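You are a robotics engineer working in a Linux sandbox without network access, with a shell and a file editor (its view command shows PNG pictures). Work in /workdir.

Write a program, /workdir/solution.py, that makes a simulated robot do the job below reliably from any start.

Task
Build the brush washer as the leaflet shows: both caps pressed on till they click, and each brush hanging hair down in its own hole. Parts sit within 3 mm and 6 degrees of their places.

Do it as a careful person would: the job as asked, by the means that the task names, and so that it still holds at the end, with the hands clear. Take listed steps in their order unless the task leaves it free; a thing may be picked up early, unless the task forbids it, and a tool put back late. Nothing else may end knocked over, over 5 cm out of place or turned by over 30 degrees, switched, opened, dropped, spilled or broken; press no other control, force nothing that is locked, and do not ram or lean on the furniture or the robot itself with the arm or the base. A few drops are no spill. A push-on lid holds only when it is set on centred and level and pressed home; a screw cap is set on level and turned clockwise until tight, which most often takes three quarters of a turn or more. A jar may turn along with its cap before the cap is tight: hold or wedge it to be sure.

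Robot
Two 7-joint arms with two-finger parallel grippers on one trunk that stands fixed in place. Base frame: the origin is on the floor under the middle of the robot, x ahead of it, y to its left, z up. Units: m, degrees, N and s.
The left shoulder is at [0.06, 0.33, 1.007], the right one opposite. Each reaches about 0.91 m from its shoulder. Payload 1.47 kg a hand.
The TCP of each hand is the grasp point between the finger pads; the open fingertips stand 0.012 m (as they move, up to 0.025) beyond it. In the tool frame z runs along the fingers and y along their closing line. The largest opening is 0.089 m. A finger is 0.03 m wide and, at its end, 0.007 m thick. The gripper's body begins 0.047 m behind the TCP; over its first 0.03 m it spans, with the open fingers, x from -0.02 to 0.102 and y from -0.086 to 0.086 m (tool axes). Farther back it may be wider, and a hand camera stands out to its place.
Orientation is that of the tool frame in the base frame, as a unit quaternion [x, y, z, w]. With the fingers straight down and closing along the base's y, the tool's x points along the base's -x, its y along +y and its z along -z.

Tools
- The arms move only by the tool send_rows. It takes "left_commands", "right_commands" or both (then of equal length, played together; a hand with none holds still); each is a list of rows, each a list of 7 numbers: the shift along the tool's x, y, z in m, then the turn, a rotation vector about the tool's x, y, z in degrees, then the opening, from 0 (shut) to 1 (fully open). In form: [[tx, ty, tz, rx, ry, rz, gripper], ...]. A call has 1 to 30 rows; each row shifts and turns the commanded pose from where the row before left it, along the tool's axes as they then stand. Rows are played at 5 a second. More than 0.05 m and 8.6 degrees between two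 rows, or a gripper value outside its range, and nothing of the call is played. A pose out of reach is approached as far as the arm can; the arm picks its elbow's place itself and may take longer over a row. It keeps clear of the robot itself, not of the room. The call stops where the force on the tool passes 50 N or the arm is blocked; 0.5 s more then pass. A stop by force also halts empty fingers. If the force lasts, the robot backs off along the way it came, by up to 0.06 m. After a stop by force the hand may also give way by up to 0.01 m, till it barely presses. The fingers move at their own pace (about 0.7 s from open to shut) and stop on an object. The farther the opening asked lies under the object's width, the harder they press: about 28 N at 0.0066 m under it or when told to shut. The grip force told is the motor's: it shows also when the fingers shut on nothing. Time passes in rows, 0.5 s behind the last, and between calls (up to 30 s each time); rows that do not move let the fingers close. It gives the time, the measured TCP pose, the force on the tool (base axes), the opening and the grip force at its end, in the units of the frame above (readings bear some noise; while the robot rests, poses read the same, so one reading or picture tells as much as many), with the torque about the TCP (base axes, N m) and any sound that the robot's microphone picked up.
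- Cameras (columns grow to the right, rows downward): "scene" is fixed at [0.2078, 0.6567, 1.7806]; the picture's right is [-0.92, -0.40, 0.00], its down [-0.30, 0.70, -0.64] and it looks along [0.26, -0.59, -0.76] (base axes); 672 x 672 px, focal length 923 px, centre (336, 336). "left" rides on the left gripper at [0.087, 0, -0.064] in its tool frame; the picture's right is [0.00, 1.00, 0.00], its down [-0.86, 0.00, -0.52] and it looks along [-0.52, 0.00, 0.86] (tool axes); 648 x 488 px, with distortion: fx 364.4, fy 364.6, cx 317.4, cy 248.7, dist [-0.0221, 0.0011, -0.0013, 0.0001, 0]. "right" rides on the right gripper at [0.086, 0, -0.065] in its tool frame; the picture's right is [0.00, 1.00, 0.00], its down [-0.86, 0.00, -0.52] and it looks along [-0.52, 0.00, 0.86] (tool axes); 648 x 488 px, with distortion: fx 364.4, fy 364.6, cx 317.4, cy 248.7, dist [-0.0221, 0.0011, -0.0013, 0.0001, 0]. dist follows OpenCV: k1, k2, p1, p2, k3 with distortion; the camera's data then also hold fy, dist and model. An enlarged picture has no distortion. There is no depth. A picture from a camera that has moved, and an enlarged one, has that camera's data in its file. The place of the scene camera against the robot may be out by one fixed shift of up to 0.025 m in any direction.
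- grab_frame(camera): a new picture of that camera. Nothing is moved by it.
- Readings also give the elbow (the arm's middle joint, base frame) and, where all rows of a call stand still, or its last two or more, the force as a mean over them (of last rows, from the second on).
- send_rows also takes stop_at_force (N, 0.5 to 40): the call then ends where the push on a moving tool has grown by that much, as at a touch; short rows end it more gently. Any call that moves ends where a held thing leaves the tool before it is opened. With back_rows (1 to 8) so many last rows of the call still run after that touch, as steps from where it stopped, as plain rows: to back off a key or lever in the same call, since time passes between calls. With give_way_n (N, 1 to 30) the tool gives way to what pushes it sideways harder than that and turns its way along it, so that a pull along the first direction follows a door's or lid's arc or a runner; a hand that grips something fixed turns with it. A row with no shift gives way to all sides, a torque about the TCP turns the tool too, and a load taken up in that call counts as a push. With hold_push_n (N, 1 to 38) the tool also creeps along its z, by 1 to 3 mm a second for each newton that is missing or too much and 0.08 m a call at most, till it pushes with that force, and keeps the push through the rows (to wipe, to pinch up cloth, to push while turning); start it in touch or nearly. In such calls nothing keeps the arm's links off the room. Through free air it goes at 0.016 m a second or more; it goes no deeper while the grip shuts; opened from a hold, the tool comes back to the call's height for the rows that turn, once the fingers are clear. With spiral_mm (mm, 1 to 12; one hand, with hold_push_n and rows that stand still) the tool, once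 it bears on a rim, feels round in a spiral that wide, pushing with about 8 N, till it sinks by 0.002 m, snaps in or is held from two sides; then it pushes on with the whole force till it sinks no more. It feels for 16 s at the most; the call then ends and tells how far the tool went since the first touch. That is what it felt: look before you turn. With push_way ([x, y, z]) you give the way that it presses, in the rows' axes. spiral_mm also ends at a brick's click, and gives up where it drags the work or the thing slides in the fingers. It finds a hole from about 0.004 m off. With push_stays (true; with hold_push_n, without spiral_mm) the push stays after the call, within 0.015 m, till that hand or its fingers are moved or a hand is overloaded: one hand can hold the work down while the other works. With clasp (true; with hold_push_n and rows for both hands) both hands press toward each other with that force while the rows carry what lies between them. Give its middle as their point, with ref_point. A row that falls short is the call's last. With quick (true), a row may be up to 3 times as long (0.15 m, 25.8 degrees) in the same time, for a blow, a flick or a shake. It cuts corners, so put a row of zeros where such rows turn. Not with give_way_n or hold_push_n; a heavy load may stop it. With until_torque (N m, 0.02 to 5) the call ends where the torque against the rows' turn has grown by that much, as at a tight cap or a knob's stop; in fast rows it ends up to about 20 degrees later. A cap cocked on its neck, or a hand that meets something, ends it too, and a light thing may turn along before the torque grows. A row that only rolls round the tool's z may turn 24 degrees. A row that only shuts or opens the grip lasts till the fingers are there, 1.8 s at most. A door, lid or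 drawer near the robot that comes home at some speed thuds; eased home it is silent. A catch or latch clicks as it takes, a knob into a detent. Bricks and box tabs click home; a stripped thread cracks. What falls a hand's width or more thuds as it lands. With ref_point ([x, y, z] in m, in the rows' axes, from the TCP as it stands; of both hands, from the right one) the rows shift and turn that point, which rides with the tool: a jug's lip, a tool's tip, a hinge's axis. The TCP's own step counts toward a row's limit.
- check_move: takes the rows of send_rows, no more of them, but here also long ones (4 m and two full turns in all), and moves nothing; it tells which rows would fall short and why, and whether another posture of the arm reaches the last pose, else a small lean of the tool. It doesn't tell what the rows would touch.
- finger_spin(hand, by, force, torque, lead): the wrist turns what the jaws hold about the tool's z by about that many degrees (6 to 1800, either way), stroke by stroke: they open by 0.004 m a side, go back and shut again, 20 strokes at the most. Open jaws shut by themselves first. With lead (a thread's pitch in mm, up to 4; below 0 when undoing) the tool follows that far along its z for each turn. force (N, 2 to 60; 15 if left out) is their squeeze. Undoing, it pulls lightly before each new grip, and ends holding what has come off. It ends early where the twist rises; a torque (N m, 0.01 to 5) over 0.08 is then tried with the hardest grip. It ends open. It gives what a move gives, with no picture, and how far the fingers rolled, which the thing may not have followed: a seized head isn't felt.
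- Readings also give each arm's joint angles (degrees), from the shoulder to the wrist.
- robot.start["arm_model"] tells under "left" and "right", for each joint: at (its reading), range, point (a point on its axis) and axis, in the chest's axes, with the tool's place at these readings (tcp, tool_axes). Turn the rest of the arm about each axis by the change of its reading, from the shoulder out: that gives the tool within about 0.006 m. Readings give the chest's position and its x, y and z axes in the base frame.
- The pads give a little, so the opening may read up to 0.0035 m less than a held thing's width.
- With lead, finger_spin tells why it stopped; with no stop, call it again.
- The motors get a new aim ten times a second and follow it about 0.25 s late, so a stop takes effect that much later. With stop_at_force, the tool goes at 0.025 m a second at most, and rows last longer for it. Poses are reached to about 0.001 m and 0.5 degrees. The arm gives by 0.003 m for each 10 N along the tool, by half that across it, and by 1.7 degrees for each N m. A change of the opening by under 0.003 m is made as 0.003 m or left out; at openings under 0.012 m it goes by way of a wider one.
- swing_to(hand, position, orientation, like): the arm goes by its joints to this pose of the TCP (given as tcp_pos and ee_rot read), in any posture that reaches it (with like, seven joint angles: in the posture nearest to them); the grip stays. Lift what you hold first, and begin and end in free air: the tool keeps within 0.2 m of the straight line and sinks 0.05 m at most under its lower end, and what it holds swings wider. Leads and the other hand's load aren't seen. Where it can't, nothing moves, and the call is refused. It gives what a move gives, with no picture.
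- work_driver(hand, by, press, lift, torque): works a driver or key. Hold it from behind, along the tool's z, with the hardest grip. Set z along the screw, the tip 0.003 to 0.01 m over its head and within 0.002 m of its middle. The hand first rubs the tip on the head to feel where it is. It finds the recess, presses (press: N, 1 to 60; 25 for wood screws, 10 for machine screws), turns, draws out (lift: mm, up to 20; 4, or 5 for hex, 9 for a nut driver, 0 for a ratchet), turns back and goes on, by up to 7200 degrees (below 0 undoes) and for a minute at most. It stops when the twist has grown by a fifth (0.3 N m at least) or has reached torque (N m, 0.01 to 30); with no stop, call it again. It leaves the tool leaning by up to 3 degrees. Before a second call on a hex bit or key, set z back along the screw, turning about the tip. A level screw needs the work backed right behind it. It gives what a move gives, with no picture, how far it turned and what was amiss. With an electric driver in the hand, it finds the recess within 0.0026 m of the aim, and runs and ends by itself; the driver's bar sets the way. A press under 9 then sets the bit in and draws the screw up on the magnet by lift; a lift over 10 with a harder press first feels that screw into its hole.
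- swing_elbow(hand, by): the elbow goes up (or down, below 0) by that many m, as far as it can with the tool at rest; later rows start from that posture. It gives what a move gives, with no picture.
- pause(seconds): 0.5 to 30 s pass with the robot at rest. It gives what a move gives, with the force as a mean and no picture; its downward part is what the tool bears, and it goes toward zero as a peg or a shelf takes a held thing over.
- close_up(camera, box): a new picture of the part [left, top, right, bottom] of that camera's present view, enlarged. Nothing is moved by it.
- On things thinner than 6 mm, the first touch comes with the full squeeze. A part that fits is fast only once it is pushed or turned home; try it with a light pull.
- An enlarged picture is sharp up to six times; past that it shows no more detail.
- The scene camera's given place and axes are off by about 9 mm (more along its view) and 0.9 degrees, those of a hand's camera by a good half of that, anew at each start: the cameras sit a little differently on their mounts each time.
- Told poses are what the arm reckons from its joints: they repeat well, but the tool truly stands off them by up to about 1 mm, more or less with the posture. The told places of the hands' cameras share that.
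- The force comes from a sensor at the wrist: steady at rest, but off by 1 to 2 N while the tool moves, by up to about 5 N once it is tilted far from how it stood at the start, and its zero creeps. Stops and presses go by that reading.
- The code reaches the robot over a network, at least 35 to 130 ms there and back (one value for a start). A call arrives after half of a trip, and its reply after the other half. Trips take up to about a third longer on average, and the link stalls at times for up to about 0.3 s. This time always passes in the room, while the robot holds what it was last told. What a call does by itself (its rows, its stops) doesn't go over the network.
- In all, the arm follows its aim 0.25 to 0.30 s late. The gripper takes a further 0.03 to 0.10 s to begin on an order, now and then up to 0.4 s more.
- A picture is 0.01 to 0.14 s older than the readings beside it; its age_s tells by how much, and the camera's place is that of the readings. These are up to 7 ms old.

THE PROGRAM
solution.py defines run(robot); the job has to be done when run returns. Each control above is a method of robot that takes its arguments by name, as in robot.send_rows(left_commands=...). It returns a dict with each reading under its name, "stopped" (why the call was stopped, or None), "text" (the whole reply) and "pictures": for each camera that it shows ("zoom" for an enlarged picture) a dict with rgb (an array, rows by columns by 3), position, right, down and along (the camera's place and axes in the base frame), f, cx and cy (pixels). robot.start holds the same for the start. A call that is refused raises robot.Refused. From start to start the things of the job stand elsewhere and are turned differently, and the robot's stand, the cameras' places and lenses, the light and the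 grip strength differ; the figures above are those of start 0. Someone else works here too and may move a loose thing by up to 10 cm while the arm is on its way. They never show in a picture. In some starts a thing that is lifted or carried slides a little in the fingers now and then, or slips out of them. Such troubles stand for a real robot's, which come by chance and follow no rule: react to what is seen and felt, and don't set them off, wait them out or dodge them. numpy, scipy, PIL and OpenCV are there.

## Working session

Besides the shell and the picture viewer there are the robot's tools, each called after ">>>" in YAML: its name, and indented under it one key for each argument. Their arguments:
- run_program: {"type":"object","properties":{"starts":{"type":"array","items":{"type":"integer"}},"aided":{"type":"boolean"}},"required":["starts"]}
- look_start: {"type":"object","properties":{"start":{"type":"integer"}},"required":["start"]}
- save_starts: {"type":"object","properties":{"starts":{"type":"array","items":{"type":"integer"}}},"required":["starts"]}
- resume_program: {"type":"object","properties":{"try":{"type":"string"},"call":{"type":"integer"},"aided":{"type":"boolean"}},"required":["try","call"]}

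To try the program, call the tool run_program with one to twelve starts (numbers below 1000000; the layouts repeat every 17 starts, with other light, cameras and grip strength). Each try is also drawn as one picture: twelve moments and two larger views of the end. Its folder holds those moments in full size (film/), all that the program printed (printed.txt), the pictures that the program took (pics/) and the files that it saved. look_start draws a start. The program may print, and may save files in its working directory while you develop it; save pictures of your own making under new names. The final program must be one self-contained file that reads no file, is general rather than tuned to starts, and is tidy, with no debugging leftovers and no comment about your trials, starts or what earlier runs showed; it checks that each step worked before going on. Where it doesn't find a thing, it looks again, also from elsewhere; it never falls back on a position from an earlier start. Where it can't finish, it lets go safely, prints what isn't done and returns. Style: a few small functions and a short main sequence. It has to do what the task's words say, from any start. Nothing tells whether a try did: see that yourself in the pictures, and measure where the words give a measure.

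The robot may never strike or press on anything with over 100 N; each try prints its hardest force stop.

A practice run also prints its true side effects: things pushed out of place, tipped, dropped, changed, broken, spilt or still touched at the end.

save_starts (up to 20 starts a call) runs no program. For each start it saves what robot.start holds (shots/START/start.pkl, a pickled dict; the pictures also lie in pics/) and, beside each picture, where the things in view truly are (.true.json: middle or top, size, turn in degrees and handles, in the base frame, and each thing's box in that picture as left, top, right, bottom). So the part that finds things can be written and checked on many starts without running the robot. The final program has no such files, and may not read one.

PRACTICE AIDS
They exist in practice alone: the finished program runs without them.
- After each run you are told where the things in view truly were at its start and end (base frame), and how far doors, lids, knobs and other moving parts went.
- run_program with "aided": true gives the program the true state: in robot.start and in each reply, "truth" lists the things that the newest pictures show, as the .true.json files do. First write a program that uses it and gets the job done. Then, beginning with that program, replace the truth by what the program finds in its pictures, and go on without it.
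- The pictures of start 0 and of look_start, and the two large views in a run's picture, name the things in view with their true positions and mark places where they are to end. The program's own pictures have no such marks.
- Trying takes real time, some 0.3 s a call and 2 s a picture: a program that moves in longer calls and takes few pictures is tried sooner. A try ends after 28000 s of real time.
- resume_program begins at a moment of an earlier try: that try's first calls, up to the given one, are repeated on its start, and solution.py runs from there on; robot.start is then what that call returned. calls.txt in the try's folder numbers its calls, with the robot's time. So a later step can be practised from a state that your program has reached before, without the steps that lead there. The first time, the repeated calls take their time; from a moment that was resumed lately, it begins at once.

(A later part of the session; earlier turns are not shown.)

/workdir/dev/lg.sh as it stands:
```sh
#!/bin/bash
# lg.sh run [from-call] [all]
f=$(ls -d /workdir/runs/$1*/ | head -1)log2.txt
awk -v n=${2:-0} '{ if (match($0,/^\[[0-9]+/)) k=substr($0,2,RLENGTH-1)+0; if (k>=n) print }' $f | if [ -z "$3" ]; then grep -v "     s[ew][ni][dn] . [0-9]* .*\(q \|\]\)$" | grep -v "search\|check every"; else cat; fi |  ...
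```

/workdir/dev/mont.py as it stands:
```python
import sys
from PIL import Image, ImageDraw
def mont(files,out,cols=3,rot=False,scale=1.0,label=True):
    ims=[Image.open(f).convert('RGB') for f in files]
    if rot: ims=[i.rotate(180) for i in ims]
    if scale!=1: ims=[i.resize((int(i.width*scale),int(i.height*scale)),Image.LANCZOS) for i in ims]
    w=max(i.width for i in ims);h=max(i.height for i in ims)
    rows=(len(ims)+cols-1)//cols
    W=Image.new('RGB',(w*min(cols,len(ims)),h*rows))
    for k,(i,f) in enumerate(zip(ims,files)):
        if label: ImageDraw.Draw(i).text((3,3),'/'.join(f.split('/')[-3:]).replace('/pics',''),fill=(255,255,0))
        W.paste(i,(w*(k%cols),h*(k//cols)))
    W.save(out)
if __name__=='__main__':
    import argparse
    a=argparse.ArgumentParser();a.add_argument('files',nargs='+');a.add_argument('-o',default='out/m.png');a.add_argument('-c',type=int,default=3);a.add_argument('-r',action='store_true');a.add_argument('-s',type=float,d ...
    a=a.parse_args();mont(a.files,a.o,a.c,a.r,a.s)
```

>>> run_program:
  starts: [21,23,26,28]
  aided: true

```text
start 21: the program ran to its end; ended at 459 s after 350 calls; force stops 0; side effects: none; picture: runs/021_start21/film.png
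truly, at the start (base frame, m): washer base middle [0.695, -0.083, 0.774], turned -92.0 degrees; rinsing pot middle [0.666, 0.258, 0.792], turned -93.0 degrees; pot sieve middle [0.661, 0.168, 0.801], turned -93.0 degrees; washer post middle [0.757, 0.258, 0.845], turned -93.0 degrees; washer post middle [0.753, 0.198, 0.845], turned -93.0 degrees; brush rail middle [0.769, -0.399, 0.769], turned -90.0 degrees; orange brush middle [0.678, -0.401, 0.778], turned 0.0 degrees; teal brush middle [0.722, -0.401, 0.778], turned 0.0 degrees; pink brush middle [0.634, -0.401, 0.778], turned 0.0 degrees; post cap middle [0.748, 0.108, 0.772], turned -93.0 degrees; post cap middle [0.693, 0.111, 0.772], turned -93.0 degrees
truly, at the end (base frame, m): washer base middle [0.695, -0.083, 0.774], turned -92.0 degrees; rinsing pot middle [0.665, -0.082, 0.8], turned -109.0 degrees; pot sieve middle [0.666, -0.082, 0.813], turned -95.0 degrees; washer post middle [0.734, 0.011, 0.853], turned -95.0 degrees; washer post middle [0.729, -0.179, 0.853], turned -112.0 degrees; brush rail middle [0.809, -0.405, 0.774], turned -91.0 degrees; orange brush middle [0.7, -0.403, 0.778], turned 179.0 degrees; teal brush middle [0.724, -0.402, 0.778], turned -6.0 degrees; pink brush middle [0.657, -0.402, 0.778], turned 179.0 degrees; post cap middle [0.748, 0.108, 0.772], turned -93.0 degrees; post cap middle [0.693, 0.111, 0.772], turned -93.0 degrees
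truly, parts that move: brush drawer slides from 0 (shut) to 300 (open) mm: 0 at the start, 0 to 0 on the way, 0 at the end; mixing flap turns from 0 (shut) to 180 (open) degrees: 180 at the start, 180 to 180 on the way, 180 at the end
Trying again: the fingers missed the rail.
Trying again: the fingers missed the rail.
Trying again: the rail slipped out of the fingers.
Trying again: no hand can reach the rail.
Stopped: the rail is nowhere to be seen. Not done: rail, cap, cap, orange brush, teal brush, pink brush

start 23: the program ran to its end; ended at 332 s after 272 calls; force stops 0; side effects: none; picture: runs/021_start23/film.png
truly, at the start (base frame, m): washer base middle [0.7, -0.035, 0.774], turned -94.0 degrees; rinsing pot middle [0.658, 0.323, 0.792], turned -89.0 degrees; pot sieve middle [0.66, 0.233, 0.801], turned -89.0 degrees; washer post middle [0.748, 0.33, 0.845], turned -89.0 degrees; washer post middle [0.749, 0.27, 0.845], turned -89.0 degrees; brush rail middle [0.764, -0.344, 0.769], turned -87.0 degrees; orange brush middle [0.674, -0.351, 0.778], turned 3.0 degrees; teal brush middle [0.718, -0.348, 0.778], turned 3.0 degrees; pink brush middle [0.63, -0.353, 0.778], turned 3.0 degrees; post cap middle [0.751, 0.18, 0.772], turned -89.0 degrees; post cap middle [0.696, 0.179, 0.772], turned -89.0 degrees; blank sheet middle [0.68, -0.56, 0.76], its own corners [[0.599, -0.483, 0.761], [0.611, -0.648, 0.761], [0.76, -0.637, 0.761], [0.749, -0.473, 0.761]], 100% lying open
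truly, at the end (base frame, m): washer base middle [0.7, -0.035, 0.774], turned -94.0 degrees; rinsing pot middle [0.671, -0.032, 0.8], turned -104.0 degrees; pot sieve middle [0.672, -0.032, 0.813], turned -94.0 degrees; washer post middle [0.746, 0.327, 0.845], turned -88.0 degrees; washer post middle [0.73, -0.131, 0.853], turned -119.0 degrees; brush rail middle [0.764, -0.344, 0.769], turned -87.0 degrees; orange brush middle [0.674, -0.351, 0.778], turned 3.0 degrees; teal brush middle [0.718, -0.348, 0.778], turned 3.0 degrees; pink brush middle [0.63, -0.353, 0.778], turned 3.0 degrees; post cap middle [0.751, 0.18, 0.772], turned -89.0 degrees; post cap middle [0.696, 0.179, 0.772], turned -89.0 degrees; blank sheet middle [0.68, -0.56, 0.76], its own corners [[0.599, -0.483, 0.761], [0.611, -0.648, 0.761], [0.76, -0.637, 0.761], [0.749, -0.473, 0.761]], 100% lying open; hanging part tray middle [0.698, -0.347, 0.768], turned -87.0 degrees
truly, parts that move: brush drawer slides from 0 (shut) to 300 (open) mm: 0 at the start, 0 to 0 on the way, 0 at the end
Trying again: the sieve is no longer where it was.
Trying again: the base is not in its place.
Stopped: the post is nowhere to be seen. Not done: post, rail, cap, cap, orange brush, teal brush, pink brush

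start 26: the program ran to its end; ended at 494 s after 381 calls; force stops 0; side effects: none; picture: runs/021_start26/film.png
truly, at the start (base frame, m): washer base middle [0.697, 0.004, 0.774], turned -89.0 degrees; rinsing pot middle [0.667, 0.359, 0.792], turned -92.0 degrees; pot sieve middle [0.663, 0.269, 0.801], turned -92.0 degrees; washer post middle [0.757, 0.361, 0.845], turned -92.0 degrees; washer post middle [0.755, 0.301, 0.845], turned -92.0 degrees; brush rail middle [0.761, -0.259, 0.769], turned -85.0 degrees; orange brush middle [0.671, -0.269, 0.778], turned 5.0 degrees; teal brush middle [0.715, -0.265, 0.778], turned 5.0 degrees; pink brush middle [0.627, -0.273, 0.778], turned 5.0 degrees; post cap middle [0.751, 0.211, 0.772], turned -92.0 degrees; post cap middle [0.696, 0.213, 0.772], turned -92.0 degrees; hanging part tray middle [0.695, -0.265, 0.768], turned -85.0 degrees
truly, at the end (base frame, m): washer base middle [0.697, 0.004, 0.774], turned -89.0 degrees; rinsing pot middle [0.668, 0.004, 0.8], turned -106.0 degrees; pot sieve middle [0.668, 0.002, 0.813], turned -89.0 degrees; washer post middle [0.734, -0.09, 0.853], turned -111.0 degrees; washer post middle [0.731, 0.1, 0.853], turned -99.0 degrees; brush rail middle [0.731, 0.005, 0.918], turned -89.0 degrees; orange brush middle [0.729, 0.052, 0.9], turned 17.0 degrees; teal brush middle [0.731, 0.004, 0.9], turned 15.0 degrees; pink brush middle [0.733, -0.044, 0.9], turned 6.0 degrees; post cap middle [0.729, 0.1, 0.931], turned -91.0 degrees; post cap middle [0.734, -0.09, 0.931], turned -101.0 degrees; blank sheet middle [0.68, -0.51, 0.76], its own corners [[0.599, -0.433, 0.761], [0.611, -0.598, 0.761], [0.76, -0.587, 0.761], [0.749, -0.423, 0.761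]], 100% lying open
truly, parts that move: brush drawer slides from 0 (shut) to 300 (open) mm: 0 at the start, 0 to 0 on the way, 0 at the end; mixing flap turns from 0 (shut) to 180 (open) degrees: 180 at the start, 180 to 180 on the way, 180 at the end

start 28: the program ran to its end; ended at 394 s after 333 calls; force stops 0; side effects: none; picture: runs/021_start28/film.png
truly, at the start (base frame, m): washer base middle [0.473, 0.02, 0.774], turned -90.0 degrees; rinsing pot middle [0.475, 0.345, 0.792], turned -90.0 degrees; pot sieve middle [0.475, 0.255, 0.801], turned -90.0 degrees; washer post middle [0.565, 0.35, 0.845], turned -90.0 degrees; washer post middle [0.565, 0.29, 0.845], turned -90.0 degrees; brush rail middle [0.569, -0.249, 0.769], turned -87.0 degrees; orange brush middle [0.478, -0.256, 0.778], turned 3.0 degrees; teal brush middle [0.522, -0.254, 0.778], turned 3.0 degrees; pink brush middle [0.434, -0.258, 0.778], turned 3.0 degrees; post cap middle [0.565, 0.2, 0.772], turned -90.0 degrees; post cap middle [0.51, 0.2, 0.772], turned -90.0 degrees; washer part tray middle [0.51, 0.28, 0.77], turned -90.0 degrees; hanging part tray middle [0.503, -0.252, 0.768], turned -87.0 degrees; washer leaflet middle [0.715, 0.045, 0.893], turned -90.0 degrees
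truly, at the end (base frame, m): washer base middle [0.473, 0.02, 0.774], turned -90.0 degrees; rinsing pot middle [0.443, 0.021, 0.8], turned -114.0 degrees; pot sieve middle [0.442, 0.021, 0.813], turned -90.0 degrees; washer post middle [0.508, 0.115, 0.853], turned -99.0 degrees; washer post middle [0.509, -0.075, 0.854], turned -116.0 degrees; brush rail middle [0.508, 0.02, 0.918], turned -89.0 degrees; orange brush middle [0.478, -0.256, 0.778], turned 3.0 degrees; teal brush middle [0.522, -0.254, 0.778], turned 3.0 degrees; pink brush middle [0.434, -0.258, 0.778], turned 3.0 degrees; post cap middle [0.507, 0.115, 0.931], turned -89.0 degrees; post cap middle [0.509, -0.075, 0.931], turned -107.0 degrees; blank sheet middle [0.48, -0.51, 0.76], its own corners [[0.399, -0.433, 0.761], [0.411, -0.598, 0.761], [0.56, -0.587, 0.761], [0.549, -0.423, 0.761]], 100% lying open; washer part tray middle [0.51, 0.28, 0.77], turned -90.0 degrees; hanging part tray middle [0.503, -0.252, 0.768], turned -87.0 degrees
truly, parts that move: brush drawer slides from 0 (shut) to 300 (open) mm: 0 at the start, 0 to 0 on the way, 0 at the end
Trying again: the pot is no longer where it was.
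Stopped: it found no way there; nothing moved. Not done: orange brush, teal brush, pink brush
```

```bash
cd /workdir; W=140 dev/lg.sh 021_start21 0 all | sed 's/ q \[.*\]//; s/ q $//' | grep -v check | awk '/===== rail/{c++} c>=1' | head -48; echo; dev/lg.sh 021_start21 0 | awk '/===== rail/{c++} c>=3' | cut -c1-140 | head -40
```

```text
[181 236s] ===== rail
[182 236s] PLAN rail right grip [1] head 270 roll -0.10 ext 0.613 crowd 2.6; head 88 roll 0.00 ext 0.613 crowd 0.0; 0.7s
[183 241s] send r 19 [ 766.2 -387.6 896.3] F [0.7, -0.2, -1.1] w 88.8 0
[185 242s] see rail 0.78 at [ 768.8 -399.6 764.4] moved [-0.3 -0.1 0.2] [-0. 0. 0.] err [-0.2 -0.6 0.4] tilt 0
[186 244s] send r 2 [ 765.6 -386.3 825.5] F [0.5, -0.3, -1.4] w 40.4 0
[188 245s] see rail 0.82 at [ 768.7 -399.3 764.7] moved [-0.1 0.3 0.2] [-0. 0. -0.1] err [-0.3 -0.3 0.7] tilt 0
[189 247s] send r 1 [ 766. -386.2 820.3] F [0.7, -0.4, -1.4] w 40.4 0
[190 247s] send r 1 [ 766. -386.4 813.9] F [0.5, -0.1, -1.5] w 40.4 0
[191 249s] send r 4 [ 765.1 -385.6 799. ] F [0.4, 0.5, -0.9] w 40.4 0 q stopped in row 4 (right hand): 
[192 250s] send r 1 [ 765.3 -386.1 800.4] F [0.4, -0.3, -1.1] w 40.4 0
[193 251s] send r 1 [ 765.7 -385.6 802.2] F [0.9, 0.2, 1.6] w 0.0 22
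[193 251s] MISHAP the fingers missed the rail
[194 252s] send r 1 [ 765.5 -385.9 801.9] F [0.1, 0.6, 2.6] w 10.0 0
[195 254s] send r 5 [ 754.3 -384.5 999.1] F [0.8, 0.2, -1.4] w 10.0 0
[196 255s] send r 1 [ 753.6 -385. 998.7] F [0.3, 0.0, -1.4] w 88.3 0
[197 259s] send r 16 [ 420.1 -449.3 1099.5] F [-0.1, -0.1, -0.9] w 88.3 0
[198 264s] swin r 0 [ 419.9 -450.1 1100. ] F [-0.3, -0.1, -0.8] w 88.3 0
[199 267s] send r 10 [ 728.6 -395.6 1080.4] F [-0.2, -0.3, -0.8] w 88.3 0
[201 268s] search rail 1.1s [ 779.5 -400.4 764.1] [ 777.6 -448.5 764. ] [ 781.5 -351.8 764.1] [ 778.9 -416.9 764.1] [ 780.1 -385.1 764. ] [ 
[203 270s] see rail 0.86 at [ 779.2 -400.7 764.3] moved [-0.3 -0.2 0.2] [-0. 0. 0.1] err [0.2 0.3 0.3] tilt 0
[204 273s] send r 10 [ 419.8 -450.1 1100. ] F [-0.4, -0.1, -1.2] w 88.3 0
[204 273s] ===== rail
[206 273s] PLAN rail right grip [0] head 88 roll 0.10 ext 0.631 crowd 3.3; head 88 roll 0.00 ext 0.630 crowd 0.0; 1.1s
[207 278s] send r 18 [ 768.8 -407. 895.6] F [0.2, -0.2, 0.4] w 88.3 0
[209 279s] see rail 0.76 at [ 778.8 -400.1 764.6] moved [-0.4 0.5 0.2] [-0. -0. 0.1] err [-0.2 0.9 0.6] tilt 0
[210 281s] send r 3 [ 776.4 -407.1 826.4] F [-0.2, -0.1, 0.6] w 40.0 0
[212 282s] see rail 0.83 at [ 778.3 -400. 764.8] moved [-0.5 0.1 0.2] [ 0. 0. -0.1] err [-0.7 1. 0.8] tilt 0
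[213 283s] send r 1 [ 774.8 -407.1 819. ] F [-0.1, -0.1, 0.6] w 40.0 0
[214 284s] send r 1 [ 774.8 -406.4 814.5] F [-0.4, -0.2, 0.5] w 40.0 0
[215 286s] send r 4 [ 775. -407.3 798.9] F [-1.5, -0.2, 1.8] w 39.6 0 q stopped in row 4 (right hand): 
[216 287s] send r 1 [ 774.8 -407.7 799.7] F [-0.1, -0.2, 0.6] w 40.0 0
[217 288s] send r 1 [ 774.8 -407.9 801.3] F [-1.2, -0.2, 3.2] w 0.0 22
[217 288s] MISHAP the fingers missed the rail
[218 289s] send r 1 [ 774.8 -408. 801.3] F [-1.3, 0.0, 4.3] w 9.6 0
[219 291s] send r 6 [ 739.1 -404.1 998.7] F [0.0, -0.7, 0.2] w 10.0 0
[220 292s] send r 1 [ 739.3 -404.4 998.5] F [-0.1, 0.0, 0.6] w 88.8 0
[221 296s] send r 15 [ 419.3 -449.7 1099.2] F [-0.3, -0.1, -0.8] w 88.8 0
[222 299s] send r 11 [ 738.2 -395.2 1080.6] F [-0.2, -0.2, -0.9] w 88.8 0
[224 300s] search rail 1.3s [ 800. -401.4 764.1] [ 800. -387. 764.] [ 799.9 -415.4 764. ] [ 800.2 -351.9 764.1] [ 799.8 -434.1 764. ] [ 799.
[226 303s] see rail 0.87 at [ 799.6 -401.6 764.2] moved [-0.4 -0.2 0.1] [-0. -0. 0.1] err [-0.4 -0.6 0.2] tilt 0
[227 306s] send r 11 [ 420.3 -450.7 1100.9] F [-0.1, 0.3, -0.9] w 88.8 0
[227 306s] ===== rail
[228 306s] PLAN rail right grip [1] head 270 roll -0.10 ext 0.643 crowd 1.5; head 88 roll 0.00 ext 0.613 crowd 0.0; 0.5s
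[229 312s] send r 19 [ 780.8 -387.2 897.1] F [0.3, -0.3, -1.3] w 88.8 0
[231 313s] see rail 0.78 at [ 799.6 -401.5 764.4] moved [0. 0.1 0.2] [ 0. -0. -0.] err [-0.4 -0.5 0.4] tilt 0
[232 314s] send r 3 [ 796.1 -388.9 824.9] F [0.3, -0.4, -1.3] w 39.6 0
[234 316s] see rail 0.84 at [ 799.6 -401.5 764.5] moved [-0. 0. 0.1] [-0. 0. -0.1] err [-0.4 -0.5 0.5] tilt 0
[235 318s] send r 1 [ 796.4 -388.4 819.1] F [0.5, -0.6, -1.0] w 39.6 0

[227 306s] ===== rail
[228 306s] PLAN rail right grip [1] head 270 roll -0.10 ext 0.643 crowd 1.5; head 88 roll 0.00 ext 0.613 crowd 0.0; 0.5s
[231 313s] see rail 0.78 at [ 799.6 -401.5 764.4] moved [0. 0.1 0.2] [ 0. -0. -0.] err [-0.4 -0.5 0.4] tilt 0
[234 316s] see rail 0.84 at [ 799.6 -401.5 764.5] moved [-0. 0. 0.1] [-0. 0. -0.1] err [-0.4 -0.5 0.5] tilt 0
[240 333s] MISHAP the rail slipped out of the fingers
[250 349s] see rail 0.30 at [709.8 53.3 760. ] moved [0.3 1.9 0. ] [-0. 0. -3.2] err [-99.2 458.3 -9. ] tilt 158
[252 350s] see rail 0.24 at [662.6 51.6 759.9] moved [ 0.6 -0.2 -0. ] [-0. -0. -0.2] err [-146.4 456.6 -9.1] tilt 158
[254 352s] see rail 0.26 at [662.6 51.6 759.9] moved [ 0.8 -0.2 -0. ] [ 0. -0. -0.5] err [-146.4 456.6 -9.1] tilt 158
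[259 358s] see rail 0.27 at [660.7 51.6 760. ] moved [ 0. -0.4 -0. ] [-0. -0. 0.2] err [-148.3 456.6 -9. ] tilt 158
[261 359s] see rail 0.28 at [660.8 51.9 760. ] moved [ 0. -0.2 0. ] [-0. 0. -0.1] err [-148.2 456.9 -9. ] tilt 158
[263 360s] see rail 0.29 at [707.1 51.7 760. ] moved [-1.6 -0.1 0. ] [ 0. 0. -0.2] err [-101.9 456.7 -9. ] tilt 158
[268 367s] see rail 0.51 at [ 813. -408.1 759.9] moved [ 3. -0.6 -0.1] [0. 0. 1.7] err [ 4. -3.1 -9.1] tilt 158
[269 370s] ===== rail
[269 370s] MISHAP no hand can reach the rail
[274 376s] see rail 0.31 at [ 807. -405. 760.] moved [-2.3 -1.2 -0. ] [ 0. -0. 0.4] err [-2. 0. -9.] tilt 158
[276 378s] see rail 0.36 at [ 808.3 -402.5 760.1] moved [ -1.7 -12.6 -0. ] [-0. 0. -0.] err [-0.7 2.5 -8.9] tilt 158
[278 380s] see rail 0.31 at [ 809.9 -434.9 760.1] moved [ 0.4 0.8 -0. ] [0. 0. 0.1] err [ 0.9 -29.9 -8.9] tilt 158
[283 386s] see rail 0.34 at [ 709.3 -222.3 760.1] moved [ 5.9 -0.3 0. ] [ 0. 0. -0.1] err [-99.7 182.7 -8.9] tilt 158
[285 388s] see rail 0.31 at [ 702.6 -222.2 760.1] moved [-0.8 -0.2 0. ] [ 0. -0. -0.1] err [-106.4 182.8 -8.9] tilt 158
[287 389s] see rail 0.28 at [ 811. -405.5 760.1] moved [-1. -1.8 0. ] [ 0. -0. 0.2] err [ 2. -0.5 -8.9] tilt 158
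[292 396s] see rail 0.28 at [ 811.1 -409.7 760.1] moved [-0.1 -1.4 0.1] [-0. -0. 0.2] err [ 2.1 -4.7 -8.9] tilt 158
[294 397s] see rail 0.28 at [709.7 51.8 759.9] moved [ 0. 0.2 -0. ] [-0. 0. 0.2] err [-99.3 456.8 -9.1] tilt 158
[296 399s] see rail 0.31 at [ 708.7 -222. 760. ] moved [4.6 0. 0. ] [ 0. -0. -0.] err [-100.3 183. -9. ] tilt 158
[301 406s] see rail 0.30 at [ 658.4 -222.7 760.1] moved [ 0.3 -0.2 0. ] [0. 0. 0.2] err [-150.6 182.3 -8.9] tilt 158
[306 412s] see rail 0.41 at [ 811.3 -410.8 760. ] moved [ 3.4 10.5 -0. ] [ 0. -0. -0.] err [ 2.3 -5.8 -9. ] tilt 158
[308 414s] see rail 0.18 at [ 658.3 -217.1 760. ] moved [ 0.5 5.6 -0. ] [-0. 0. -0.2] err [-150.7 187.9 -9. ] tilt 158
[310 415s] see rail 0.28 at [ 657.9 -222.7 760. ] moved [ 0. -0.1 -0. ] [ 0. -0. -0.] err [-151.1 182.3 -9. ] tilt 158
[315 421s] see rail 0.28 at [707. 51.6 760. ] moved [-1.9 -0.3 -0. ] [-0. 0. -0.2] err [-102. 456.6 -9. ] tilt 158
[317 423s] see rail 0.26 at [674.9 51.6 760. ] moved [-2.2 -0.3 -0. ] [-0. -0. 0.1] err [-134.1 456.6 -9. ] tilt 158
[319 424s] see rail 0.30 at [707. 51.5 760. ] moved [ 2.9 -0.2 0. ] [-0. -0. -0.1] err [-102. 456.5 -9. ] tilt 158
[324 430s] see rail 0.29 at [ 657.6 -218. 760. ] moved [ 1.6 -0.2 0. ] [-0. 0. 0.4] err [-151.4 187. -9. ] tilt 158
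[326 432s] see rail 0.24 at [657.3 51.8 760. ] moved [-0.8 0.1 0. ] [-0. -0. -0.2] err [-151.7 456.8 -9. ] tilt 158
[328 433s] see rail 0.28 at [657.2 51.9 760. ] moved [-0.9 0.2 0. ] [-0. -0. -0.2] err [-151.8 456.9 -9. ] tilt 158
[333 440s] see rail 0.28 at [687.6 326.5 760. ] moved [-0.3 2.2 -0. ] [-0. -0. -2.7] err [-121.4 731.5 -9. ] tilt 158
[335 441s] see rail 0.18 at [673.8 56.9 760. ] moved [-2.8 2.1 0. ] [-0. -0. -2.8] err [-135.2 461.9 -9. ] tilt 158
[337 443s] see rail 0.29 at [713. 323.1 759.9] moved [ 0.1 -1.2 -0. ] [-0. -0. 0.6] err [-96. 728.1 -9.1] tilt 158
[342 449s] see rail 0.33 at [657.7 54.6 760. ] moved [ 0.8 -0.1 -0. ] [ 0. -0. -0.3] err [-151.3 459.6 -9. ] tilt 158
[344 450s] see rail 0.31 at [656.2 54.4 760. ] moved [-0.7 -0.2 -0. ] [ 0. -0. -0.1] err [-152.8 459.4 -9. ] tilt 158
[346 452s] see rail 0.25 at [658.4 324.7 760. ] moved [ 1.1 0.8 -0. ] [-0. 0. 0.2] err [-150.6 729.7 -9. ] tilt 158
[346 452s] MISHAP the rail is nowhere to be seen
```

```bash
cd /workdir; dev/lg.sh 021_start23 0 | cut -c1-150 | awk '/CAL|MISHAP|PLAN/ || c; /===== sieve/{c=1}' | head -70; echo;  dev/lg.sh 021_start28 0 | cut -c1-150 | grep -B3 -A3 "MISHAP"; dev/lg.sh 021_start28 0 all | tail -6
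```

```text
[14 26s] CAL [-1.8 7.5 -5.1] [0.24, -0.2, -0.04] [699.9 -33.7 760. ] err [-0.1 1.3 0. ] tilt 0 res 1.9
[60 70s] CAL [-2.6 3.8 -8. ] [0.47, 0.55, -0.14] [699.5 -33.6 760. ] err [-0.5 1.4 0. ] tilt 0 res 1.1
[75 87s] PLAN pot left grip [0] head -0 roll -0.00 ext 0.406 crowd 0.0; head -19 roll 0.00 ext 0.519 crowd 0.0; 0.6s
[104 125s] PLAN sieve left grip [0] head -29 roll -0.00 ext 0.416 crowd 0.0; head -34 roll -0.00 ext 0.511 crowd 1.8; 0.5s
[107 131s] see sieve 0.41 at [659.1 233.5 760.7] moved [ 0.2 -0.1 0.3] [-0. -0. 0.1] err [-0.9 0.5 -3.3] tilt 0
[107 131s] MISHAP the sieve is no longer where it was
[116 143s] see sieve 0.78 at [659.8 233.7 764.4] moved [-0.2 -0.5 0.4] [ 0. -0. -0.1] err [-0.2 0.7 0.4] tilt 0
[117 146s] ===== sieve
[118 146s] PLAN sieve left grip [0] head -28 roll -0.00 ext 0.417 crowd 0.0; head -34 roll -0.00 ext 0.511 crowd 1.8; 0.5s
[121 150s] see sieve 0.83 at [659.5 233.5 764.8] moved [-0.3 -0.2 0.4] [ 0. -0. -0.] err [-0.5 0.5 0.8] tilt 0
[124 154s] see sieve 0.74 at [659.6 233.8 764.9] moved [0.2 0.3 0.1] [ 0. 0. -0.] err [-0.4 0.8 0.9] tilt 0
[132 163s] see pot 0.63 at [671. -31.6 772.2] moved [ 0. 0.2 -0. ] [ 0. 0. -3.] err [0. 0.4 0.2] tilt 0
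[134 165s] held sieve 0.67 at [-34. 0.5 68.2] moved [ 0.4 0.6 -0.3] [-0.2 -0. -0.1] err [-0.6 0.6 1. ] tilt 0
[140 174s] send l 11 [666.4 -28.2 852.9] F [-0.1, -0.4, 0.5] w 16.1 28 q [-20, 64, 69, 92, -84, 44, 41] stopped in row 11 (left hand): 
[145 178s] see sieve 0.80 at [671.7 -31. 776.5] moved [1.5 0.8 0.5] [ 0. -0. 0.] err [-0.3 1. 0.5] tilt 0
[146 183s] ===== post
[147 183s] PLAN post left grip [1] head -3 roll -0.00 ext 0.455 crowd 0.0; head -34 roll -0.00 ext 0.576 crowd 0.0; 1.0s
[150 189s] see post 0.53 at [749.7 270.7 762.3] moved [-0.2 -0.9 0.3] [0. 0. 3.] err [ 0.7 0.7 -3.2] tilt 0
[153 192s] see post 0.51 at [749.7 270.5 762.4] moved [-0. -0.1 0.1] [-0. -0. -3.] err [ 0.7 0.5 -3.1] tilt 0
[161 204s] see base 0.63 at [699.5 -33.2 760. ] moved [-0.7 0.5 -0. ] [0. 0. 0.1] err [-0.5 1.8 0. ] tilt 0
[163 206s] held post 0.64 at [-84.3 -0.1 88.8] moved [ 1.8 0.3 -3.7] [-0.1 -0.4 -0.1] err [ 0.2 0.9 -0.3] tilt 0
[169 213s] send l 3 [ 724.4 -127.8 896. ] F [-0.2, -0.3, 0.0] w 14.0 28 q stopped in row 3 (left hand): 
[174 217s] see post 0.74 at [ 729.4 -130.6 773.9] moved [ 0. -0.3 -0.1] [-0.6 -0.2 -0. ] err [-0.9 1.2 0.4] tilt 1
[175 223s] ===== post
[176 223s] PLAN post left grip [0] head -0 roll -0.00 ext 0.487 crowd 0.0; head -19 roll -0.00 ext 0.533 crowd 0.0; 1.1s
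[179 228s] see post 0.61 at [748. 330.6 766. ] moved [-0.3 -0.5 -0.1] [-0. 0. -2.9] err [-0. 0.6 0.5] tilt 0
[182 230s] see post 0.59 at [747.9 330.4 765.7] moved [-0.1 -0.2 -0.2] [ 0. 0. -2.6] err [-0.1 0.4 0.2] tilt 0
[190 240s] see base 0.47 at [700. -34. 760.] moved [ 0.5 -0.7 -0. ] [0. 0. 0.] err [-0. 1. 0.] tilt 0
[195 246s] see base 0.62 at [699.7 -33.1 759.9] moved [-0.7 0.1 -0. ] [ 0. 0. -0.] err [-0.3 1.9 -0.1] tilt 0
[198 249s] see base 0.49 at [700. -33.6 759.9] moved [ 0.3 -0.5 0. ] [ 0. 0. -0.] err [-0. 1.4 -0.1] tilt 0
[203 255s] see base 0.61 at [700.1 -33. 759.9] moved [-0.6 0.1 -0. ] [ 0. 0. -0.] err [ 0.1 2. -0.1] tilt 0
[203 255s] MISHAP the base is not in its place
[220 280s] see post 0.37 at [745. 325.6 766. ] moved [ 0. -0.4 -0. ] [-0. -0. -3.] err [-1. -1.4 0.5] tilt 3
[222 281s] see post 0.16 at [866.1 204.9 762. ] moved [-0.8 -0.4 0. ] [0. 0. 3.] err [ 120.1 -122.1 -3.5] tilt 3
[224 282s] see post 0.19 at [710. 226.7 766. ] moved [-0.4 -2.4 0. ] [-0. -0. 0.] err [ -36. -100.3 0.5] tilt 3
[229 287s] see post 0.27 at [745.3 325.9 766. ] moved [0.3 0.6 0. ] [ 0. 0. -3.] err [-0.7 -1.1 0.5] tilt 3
[231 288s] see post 0.16 at [617.8 476.1 762. ] moved [ 2. 11.8 0. ] [-0. 0. 3.] err [-128.2 149.1 -3.5] tilt 3
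[236 293s] see post 0.36 at [745.4 326.5 766. ] moved [ 0.3 -0.1 0. ] [0. 0. 3.] err [-0.6 -0.5 0.5] tilt 3
[238 295s] see post 0.20 at [699. -18.5 774. ] moved [-1.2 -1.2 0. ] [-0. 0. -3.] err [-31. 112.5 0.5] tilt 1
[240 296s] see post 0.15 at [707.1 113.3 762. ] moved [-3.1 9.4 0. ] [0. 0. 0.] err [ -38.9 -213.7 -3.5] tilt 3
[251 308s] see post 0.19 at [665.2 -7.6 774. ] moved [-1.2 0.1 0. ] [0. 0. 2.9] err [-64.8 123.4 0.5] tilt 1
[253 310s] see post 0.16 at [640.9 -4. 774. ] moved [-10.5 6.9 0. ] [ 0. 0. -3.] err [-89.1 127. 0.5] tilt 1
[255 311s] see post 0.22 at [853.1 116.6 762.1] moved [-0.5 -1.6 0. ] [ 0. 0. -3.] err [ 107.1 -210.4 -3.4] tilt 3
[260 316s] see post 0.24 at [630.3 127.4 762. ] moved [ 3.8 3.8 -0. ] [ 0. -0. 3.] err [-115.7 -199.6 -3.5] tilt 3
[265 321s] see post 0.26 at [818.1 -82.5 762. ] moved [ 2.9 1.9 -0. ] [-0. -0. 3.] err [ 88.1 48.5 -11.5] tilt 1
[268 325s] MISHAP the post is nowhere to be seen
[272 332s] END real 398 cpu 34

[80 94s] PLAN pot left grip [0] head -3 roll -0.00 ext 0.225 crowd 0.0; head -30 roll 0.00 ext 0.303 crowd 0.0; 0.9s
[83 98s] see pot 0.70 at [475.4 344.1 763.9] moved [ 0.6 -0.9 -0.2] [ 0. -0. -2.7] err [ 0.4 -0.9 -0.1] tilt 0
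[86 100s] see pot 0.08 at [475.3 341.6 763.9] moved [-0. -2.5 -0. ] [ 0. 0. -3.] err [-41.7 10.6 -0.1] tilt 0
[86 100s] MISHAP the pot is no longer where it was
[95 111s] see pot 0.73 at [517.5 330.7 764. ] moved [0.3 0. 0. ] [ 0. -0. 2.9] err [ 0.5 -0.3 -0. ] tilt 0
[96 113s] ===== pot
[97 113s] PLAN pot left grip [0] head -9 roll -0.00 ext 0.268 crowd 1.8; head -30 roll 0.00 ext 0.303 crowd 0.0; 0.9s
[328 387s] send l 1 [499. 117.1 967.1] F [-0.7, 0.0, 5.9] w 0.0 22 q 
[329 388s] send l 1 [502. 116.6 969.1] F [-0.4, 0.3, -0.4] w 0.0 21 q 
[330 389s] send l 2 [ 502.2 117.1 1029.1] F [-0.6, 0.7, -0.5] w 0.0 22 q 
[331 391s] send l 1 [ 502.3 116.8 1029. ] F [-0.5, 0.4, -0.6] w 88.7 0 q 
[332 394s] send l 12 [ 419.4 449.7 1100.1] F [-0.7, -0.4, 0.1] w 88.7 0 q [-86, -21, 40, 113, -141, -65, 123]
[332 394s] END real 507 cpu 31
```

```bash
cd /workdir; dev/lg.sh 021_start23 0 | cut -c1-130 | head -32; cd runs/021_start23; python3 ../../dev/mont.py v008*.jpg v019*.jpg v190*.jpg v182*.jpg v132*.jpg v220*.jpg -c 3 -s .95 -o ../../out/a.png
```

```text
[8 17s] see base 0.71 at [703.9 -39.2 755. ] moved [ 1.7 0.1 -4.7] [0.1 0.6 0.1] err [ 4.1 -4.2 -5. ] tilt 0
[11 21s] see base 0.79 at [707.3 -35.4 756.4] moved [ 5.1 3.9 -3.3] [0.1 0. 0.2] err [ 7.3 -0.4 -3.6] tilt 0
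[14 26s] see base 0.74 at [699.4 -41.4 755.1] moved [-2.8 -2.1 -4.5] [0.1 0.4 0.1] err [-0.5 -6.4 -4.9] tilt 0
[14 26s] CAL [-1.8 7.5 -5.1] [0.24, -0.2, -0.04] [699.9 -33.7 760. ] err [-0.1 1.3 0. ] tilt 0 res 1.9
[19 32s] see tray 0.49 at [691.9 260. 760. ] moved [-4. -0.1 0. ] [ 0. -0. 0.2] err [-2.1 1. -1. ] tilt 0
[21 33s] see tray 0.49 at [691.9 260.3 760. ] moved [ -4. -10.3 -0. ] [ 0. -0. 0.2] err [-2.1 1.3 -1. ] tilt 0
[23 34s] see tray 0.36 at [695.4 240.8 760. ] moved [-0.6 0.6 -0. ] [-0. -0. 0.1] err [ 1.4 -18.2 -1. ] tilt 0
[25 36s] see pot 0.34 at [656.7 324.4 760.5] moved [ 0.1 -0.6 0.4] [-0. -0. 3.] err [-1.3 1.4 -3.5] tilt 0
[27 37s] see pot 0.20 at [658.5 232.9 759.9] moved [-0.3 -0.5 -0. ] [-0. 0. 2.9] err [ 0.5 -90.1 -4.1] tilt 0
[29 38s] see pot 0.23 at [672.8 2.8 772.1] moved [1. 2.9 0.1] [-0. -0. -3.] err [ 14.8 -320.2 8.1] tilt 0
[31 40s] see sieve 0.52 at [659. 233.6 760.3] moved [-0.2 -0.6 0.3] [-0. -0. 0.] err [-1. 0.6 -3.7] tilt 0
[33 41s] see post 0.44 at [748.4 332.6 762. ] moved [-0.3 -0.7 0. ] [ 0. 0. -3.] err [ 0.4 2.6 -3.5] tilt 0
[35 42s] see post 0.54 at [749.9 271.6 762.1] moved [-0.7 -0.7 0.1] [0. 0. 0.] err [ 0.9 1.6 -3.4] tilt 0
[37 44s] see post 0.44 at [748.4 332.6 762. ] moved [-0.4 -0.7 0. ] [ 0. 0. -3.] err [ 0.4 2.6 -3.5] tilt 0
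[39 45s] see cap 0.90 at [695.8 178.9 760. ] moved [-0.3 0.1 0.1] [ 0. -0. -0.] err [-0.2 -0.1 -4. ] tilt 0
[41 46s] see cap 0.89 at [751.4 180.3 760. ] moved [-0.4 -0.2 0.1] [0. 0. 3.] err [ 0.4 0.3 -4. ] tilt 0
[46 51s] see tray 0.84 at [694.2 259.3 760.2] moved [-0.9 -0.7 0.3] [-0. -0. 0.4] err [ 0.2 0.3 -0.8] tilt 0
[48 53s] see pot 0.60 at [657.5 323.6 764.3] moved [-0.1 -0.2 0.2] [ 0. -0. 3.] err [-0.5 0.6 0.3] tilt 0
[50 54s] see post 0.56 at [748.3 331.2 766.1] moved [-0.3 -0.5 0.1] [ 0. 0. -3.] err [0.3 1.2 0.6] tilt 0
[54 62s] see base 0.71 at [700.5 -32.6 751.8] moved [ 0.6 1.1 -8.2] [ 0.2 0.8 -0.4] err [ 0.7 2.3 -8.3] tilt 0
[57 66s] see base 0.73 at [699.9 -31.3 752.5] moved [ 0. 2.5 -7.5] [ 0. 0.8 -0.3] err [ 0.1 3.7 -7.5] tilt 0
[60 70s] see base 0.78 at [701.8 -33.7 752. ] moved [ 1.9 0. -8. ] [ 0.6 0.3 -0.3] err [ 1.9 1.1 -8. ] tilt 0
[60 70s] CAL [-2.6 3.8 -8. ] [0.47, 0.55, -0.14] [699.5 -33.6 760. ] err [-0.5 1.4 0. ] tilt 0 res 1.1
[65 77s] see tray 0.67 at [ 701.4 -346.4 760.1] moved [ 0.5 -0.6 0. ] [ 0. -0. 0.3] err [3.4 0.6 1.1] tilt 0
[67 80s] see rail 0.85 at [ 763.8 -343.2 764.3] moved [-0.9 -0.1 0.2] [-0. -0. -0.] err [-0.2 0.8 0.3] tilt 0
[69 81s] see orange brush 0.55 at [ 668.8 -263.4 778. ] moved [-0.7 -0.9 0. ] [0. 0. 0.2] err [-0.4 0.8 -0. ] tilt 90
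[71 83s] see teal brush 0.68 at [ 712.6 -260.9 778. ] moved [-0. -1. 0.1] [ 0. 0. -0.] err [-0.5 0.2 0. ] tilt 90
[73 84s] see pink brush 0.64 at [ 624.6 -265.6 778.2] moved [ 0.3 -0.9 0.2] [0. 0. 0.] err [-0.5 0.5 0.2] tilt 90
[74 87s] ===== pot
[75 87s] PLAN pot left grip [0] head -0 roll -0.00 ext 0.406 crowd 0.0; head -19 roll 0.00 ext 0.519 crowd 0.0; 0.6s
[78 93s] see pot 0.67 at [656.9 323.5 764.3] moved [-0.6 -0.1 0. ] [ 0. -0. -3.] err [-1.1 0.5 0.3] tilt 0
[81 96s] see pot 0.60 at [657.1 323.6 764.1] moved [ 0.3 0.1 -0.2] [ 0. -0. 0.1] err [-0.9 0.6 0.1] tilt 0
```

View /workdir/out/a.png

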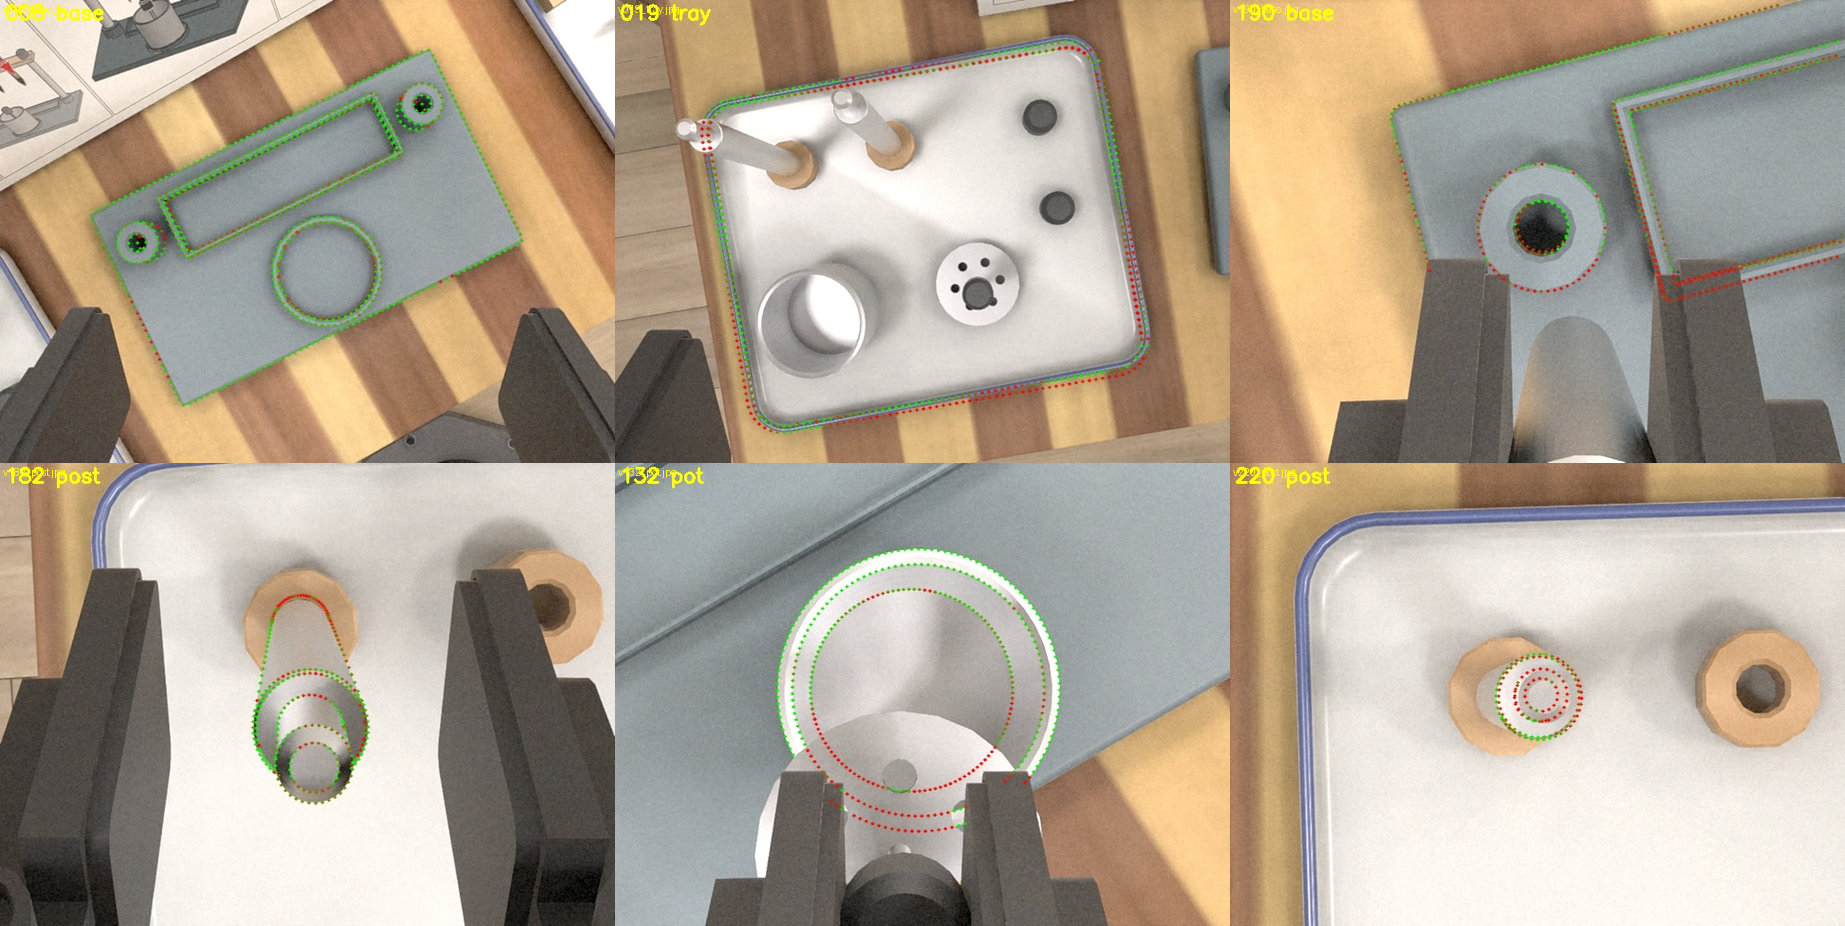

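```bash
cd /workdir; W=200 dev/lg.sh 021_start28 270 all | grep "q \[\|PLAN\|snap" | sed 's/F \[.*\] w//' | cut -c1-130; W=200 dev/lg.sh 021_start26 0 all | grep "swin\|snap" | cut -c1-150;  W=200 dev/lg.sh 021_start28 0 all | grep "swin\|snap" | cut -c1-150; cd runs; python3 ../dev/mont.py 021_start21/v188*.jpg 021_start21/v0*tray.jpg -c 3 -s .95 -o ../out/a.png; ls 021_start21/v0*tray.jpg
```

```text
[286 339s] send l 1 [505.4 -71.6 966.5]  0.0 22 q heard: snap
[291 348s] send l 17 [ 419.1 449.4 1101. ]  88.7 0 q [-131, 70, 138, 138, -52, 74, 22]
[292 348s] PLAN cap left grip [0] head -15 roll -0.00 ext 0.301 crowd 2.4; head -14 roll 0.00 ext 0.275 crowd 0.5; 1.5s
[293 352s] send l 15 [558.1 202.1 892.2]  88.7 0 q [-72, 25, 80, 136, -118, 13, 95]
[304 364s] send l 9 [482.7 156. 988.3]  19.1 27 q [-59, -37, 58, 138, -102, -37, 115]
[327 386s] send l 1 [502.4 116.1 966.6]  0.0 23 q heard: snap
[332 394s] send l 12 [ 419.4 449.7 1100.1]  88.7 0 q [-86, -21, 40, 113, -141, -65, 123]
[1 4s] swin l 0 [ 420. 450.3 1100. ] F [-0.1, 0.3, -0.2] w 88.8 0 q [-126, 74, 138, 137, -55, 78, 25]
[2 9s] swin r 0 [ 420. -450.3 1100.7] F [-0.2, -0.1, 0.3] w 88.8 0 q [-126, 74, 138, 137, -55, 78, 25]
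[172 217s] swin l 0 [ 419.9 450.1 1100.2] F [-0.7, 0.4, 0.2] w 88.8 0 q [-126, 74, 138, 137, -55, 78, 25]
[209 261s] swin r 0 [ 420.8 -450.2 1099.8] F [0.0, -0.3, 0.2] w 88.8 0 q [-126, 74, 138, 137, -56, 78, 25]
[247 302s] send l 1 [727. -86.5 965.7] F [-0.9, 1.3, 23.4] w 0.0 22 q heard: snap
[287 349s] send l 1 [725.6 101.8 966. ] F [-1.4, -0.3, 13.6] w 0.0 22 q heard: snap
[321 403s] swin r 0 [ 420.2 -450.2 1099.7] F [-0.1, -0.3, 0.0] w 88.8 0 q [-126, 74, 138, 138, -55, 78, 25]
[351 449s] swin r 0 [ 420.2 -450.1 1099.8] F [0.1, -0.4, 0.2] w 88.8 0 q [-126, 74, 138, 137, -55, 78, 25]
[381 494s] swin r 0 [ 420.3 -449.7 1100. ] F [0.1, -0.4, -0.1] w 88.8 0 q [-126, 74, 138, 137, -56, 78, 25]
[1 5s] swin l 0 [ 419.7 450. 1100.1] F [0.1, -0.7, -0.2] w 88.7 0 q [-126, 74, 138, 137, -55, 78, 25]
[2 10s] swin r 0 [ 419.9 -450.4 1100.1] F [-0.8, 1.4, -0.8] w 88.7 0 q [-127, 74, 138, 137, -55, 77, 25]
[213 254s] swin l 0 [ 419.4 450.4 1099.3] F [-0.4, -0.5, -0.1] w 88.7 0 q [-126, 74, 138, 137, -55, 78, 25]
[286 339s] send l 1 [505.4 -71.6 966.5] F [0.3, 1.1, 24.2] w 0.0 22 q heard: snap
[327 386s] send l 1 [502.4 116.1 966.6] F [-1.5, -0.8, 26.1] w 0.0 23 q heard: snap
021_start21/v019_tray.jpg
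021_start21/v055_tray.jpg
```

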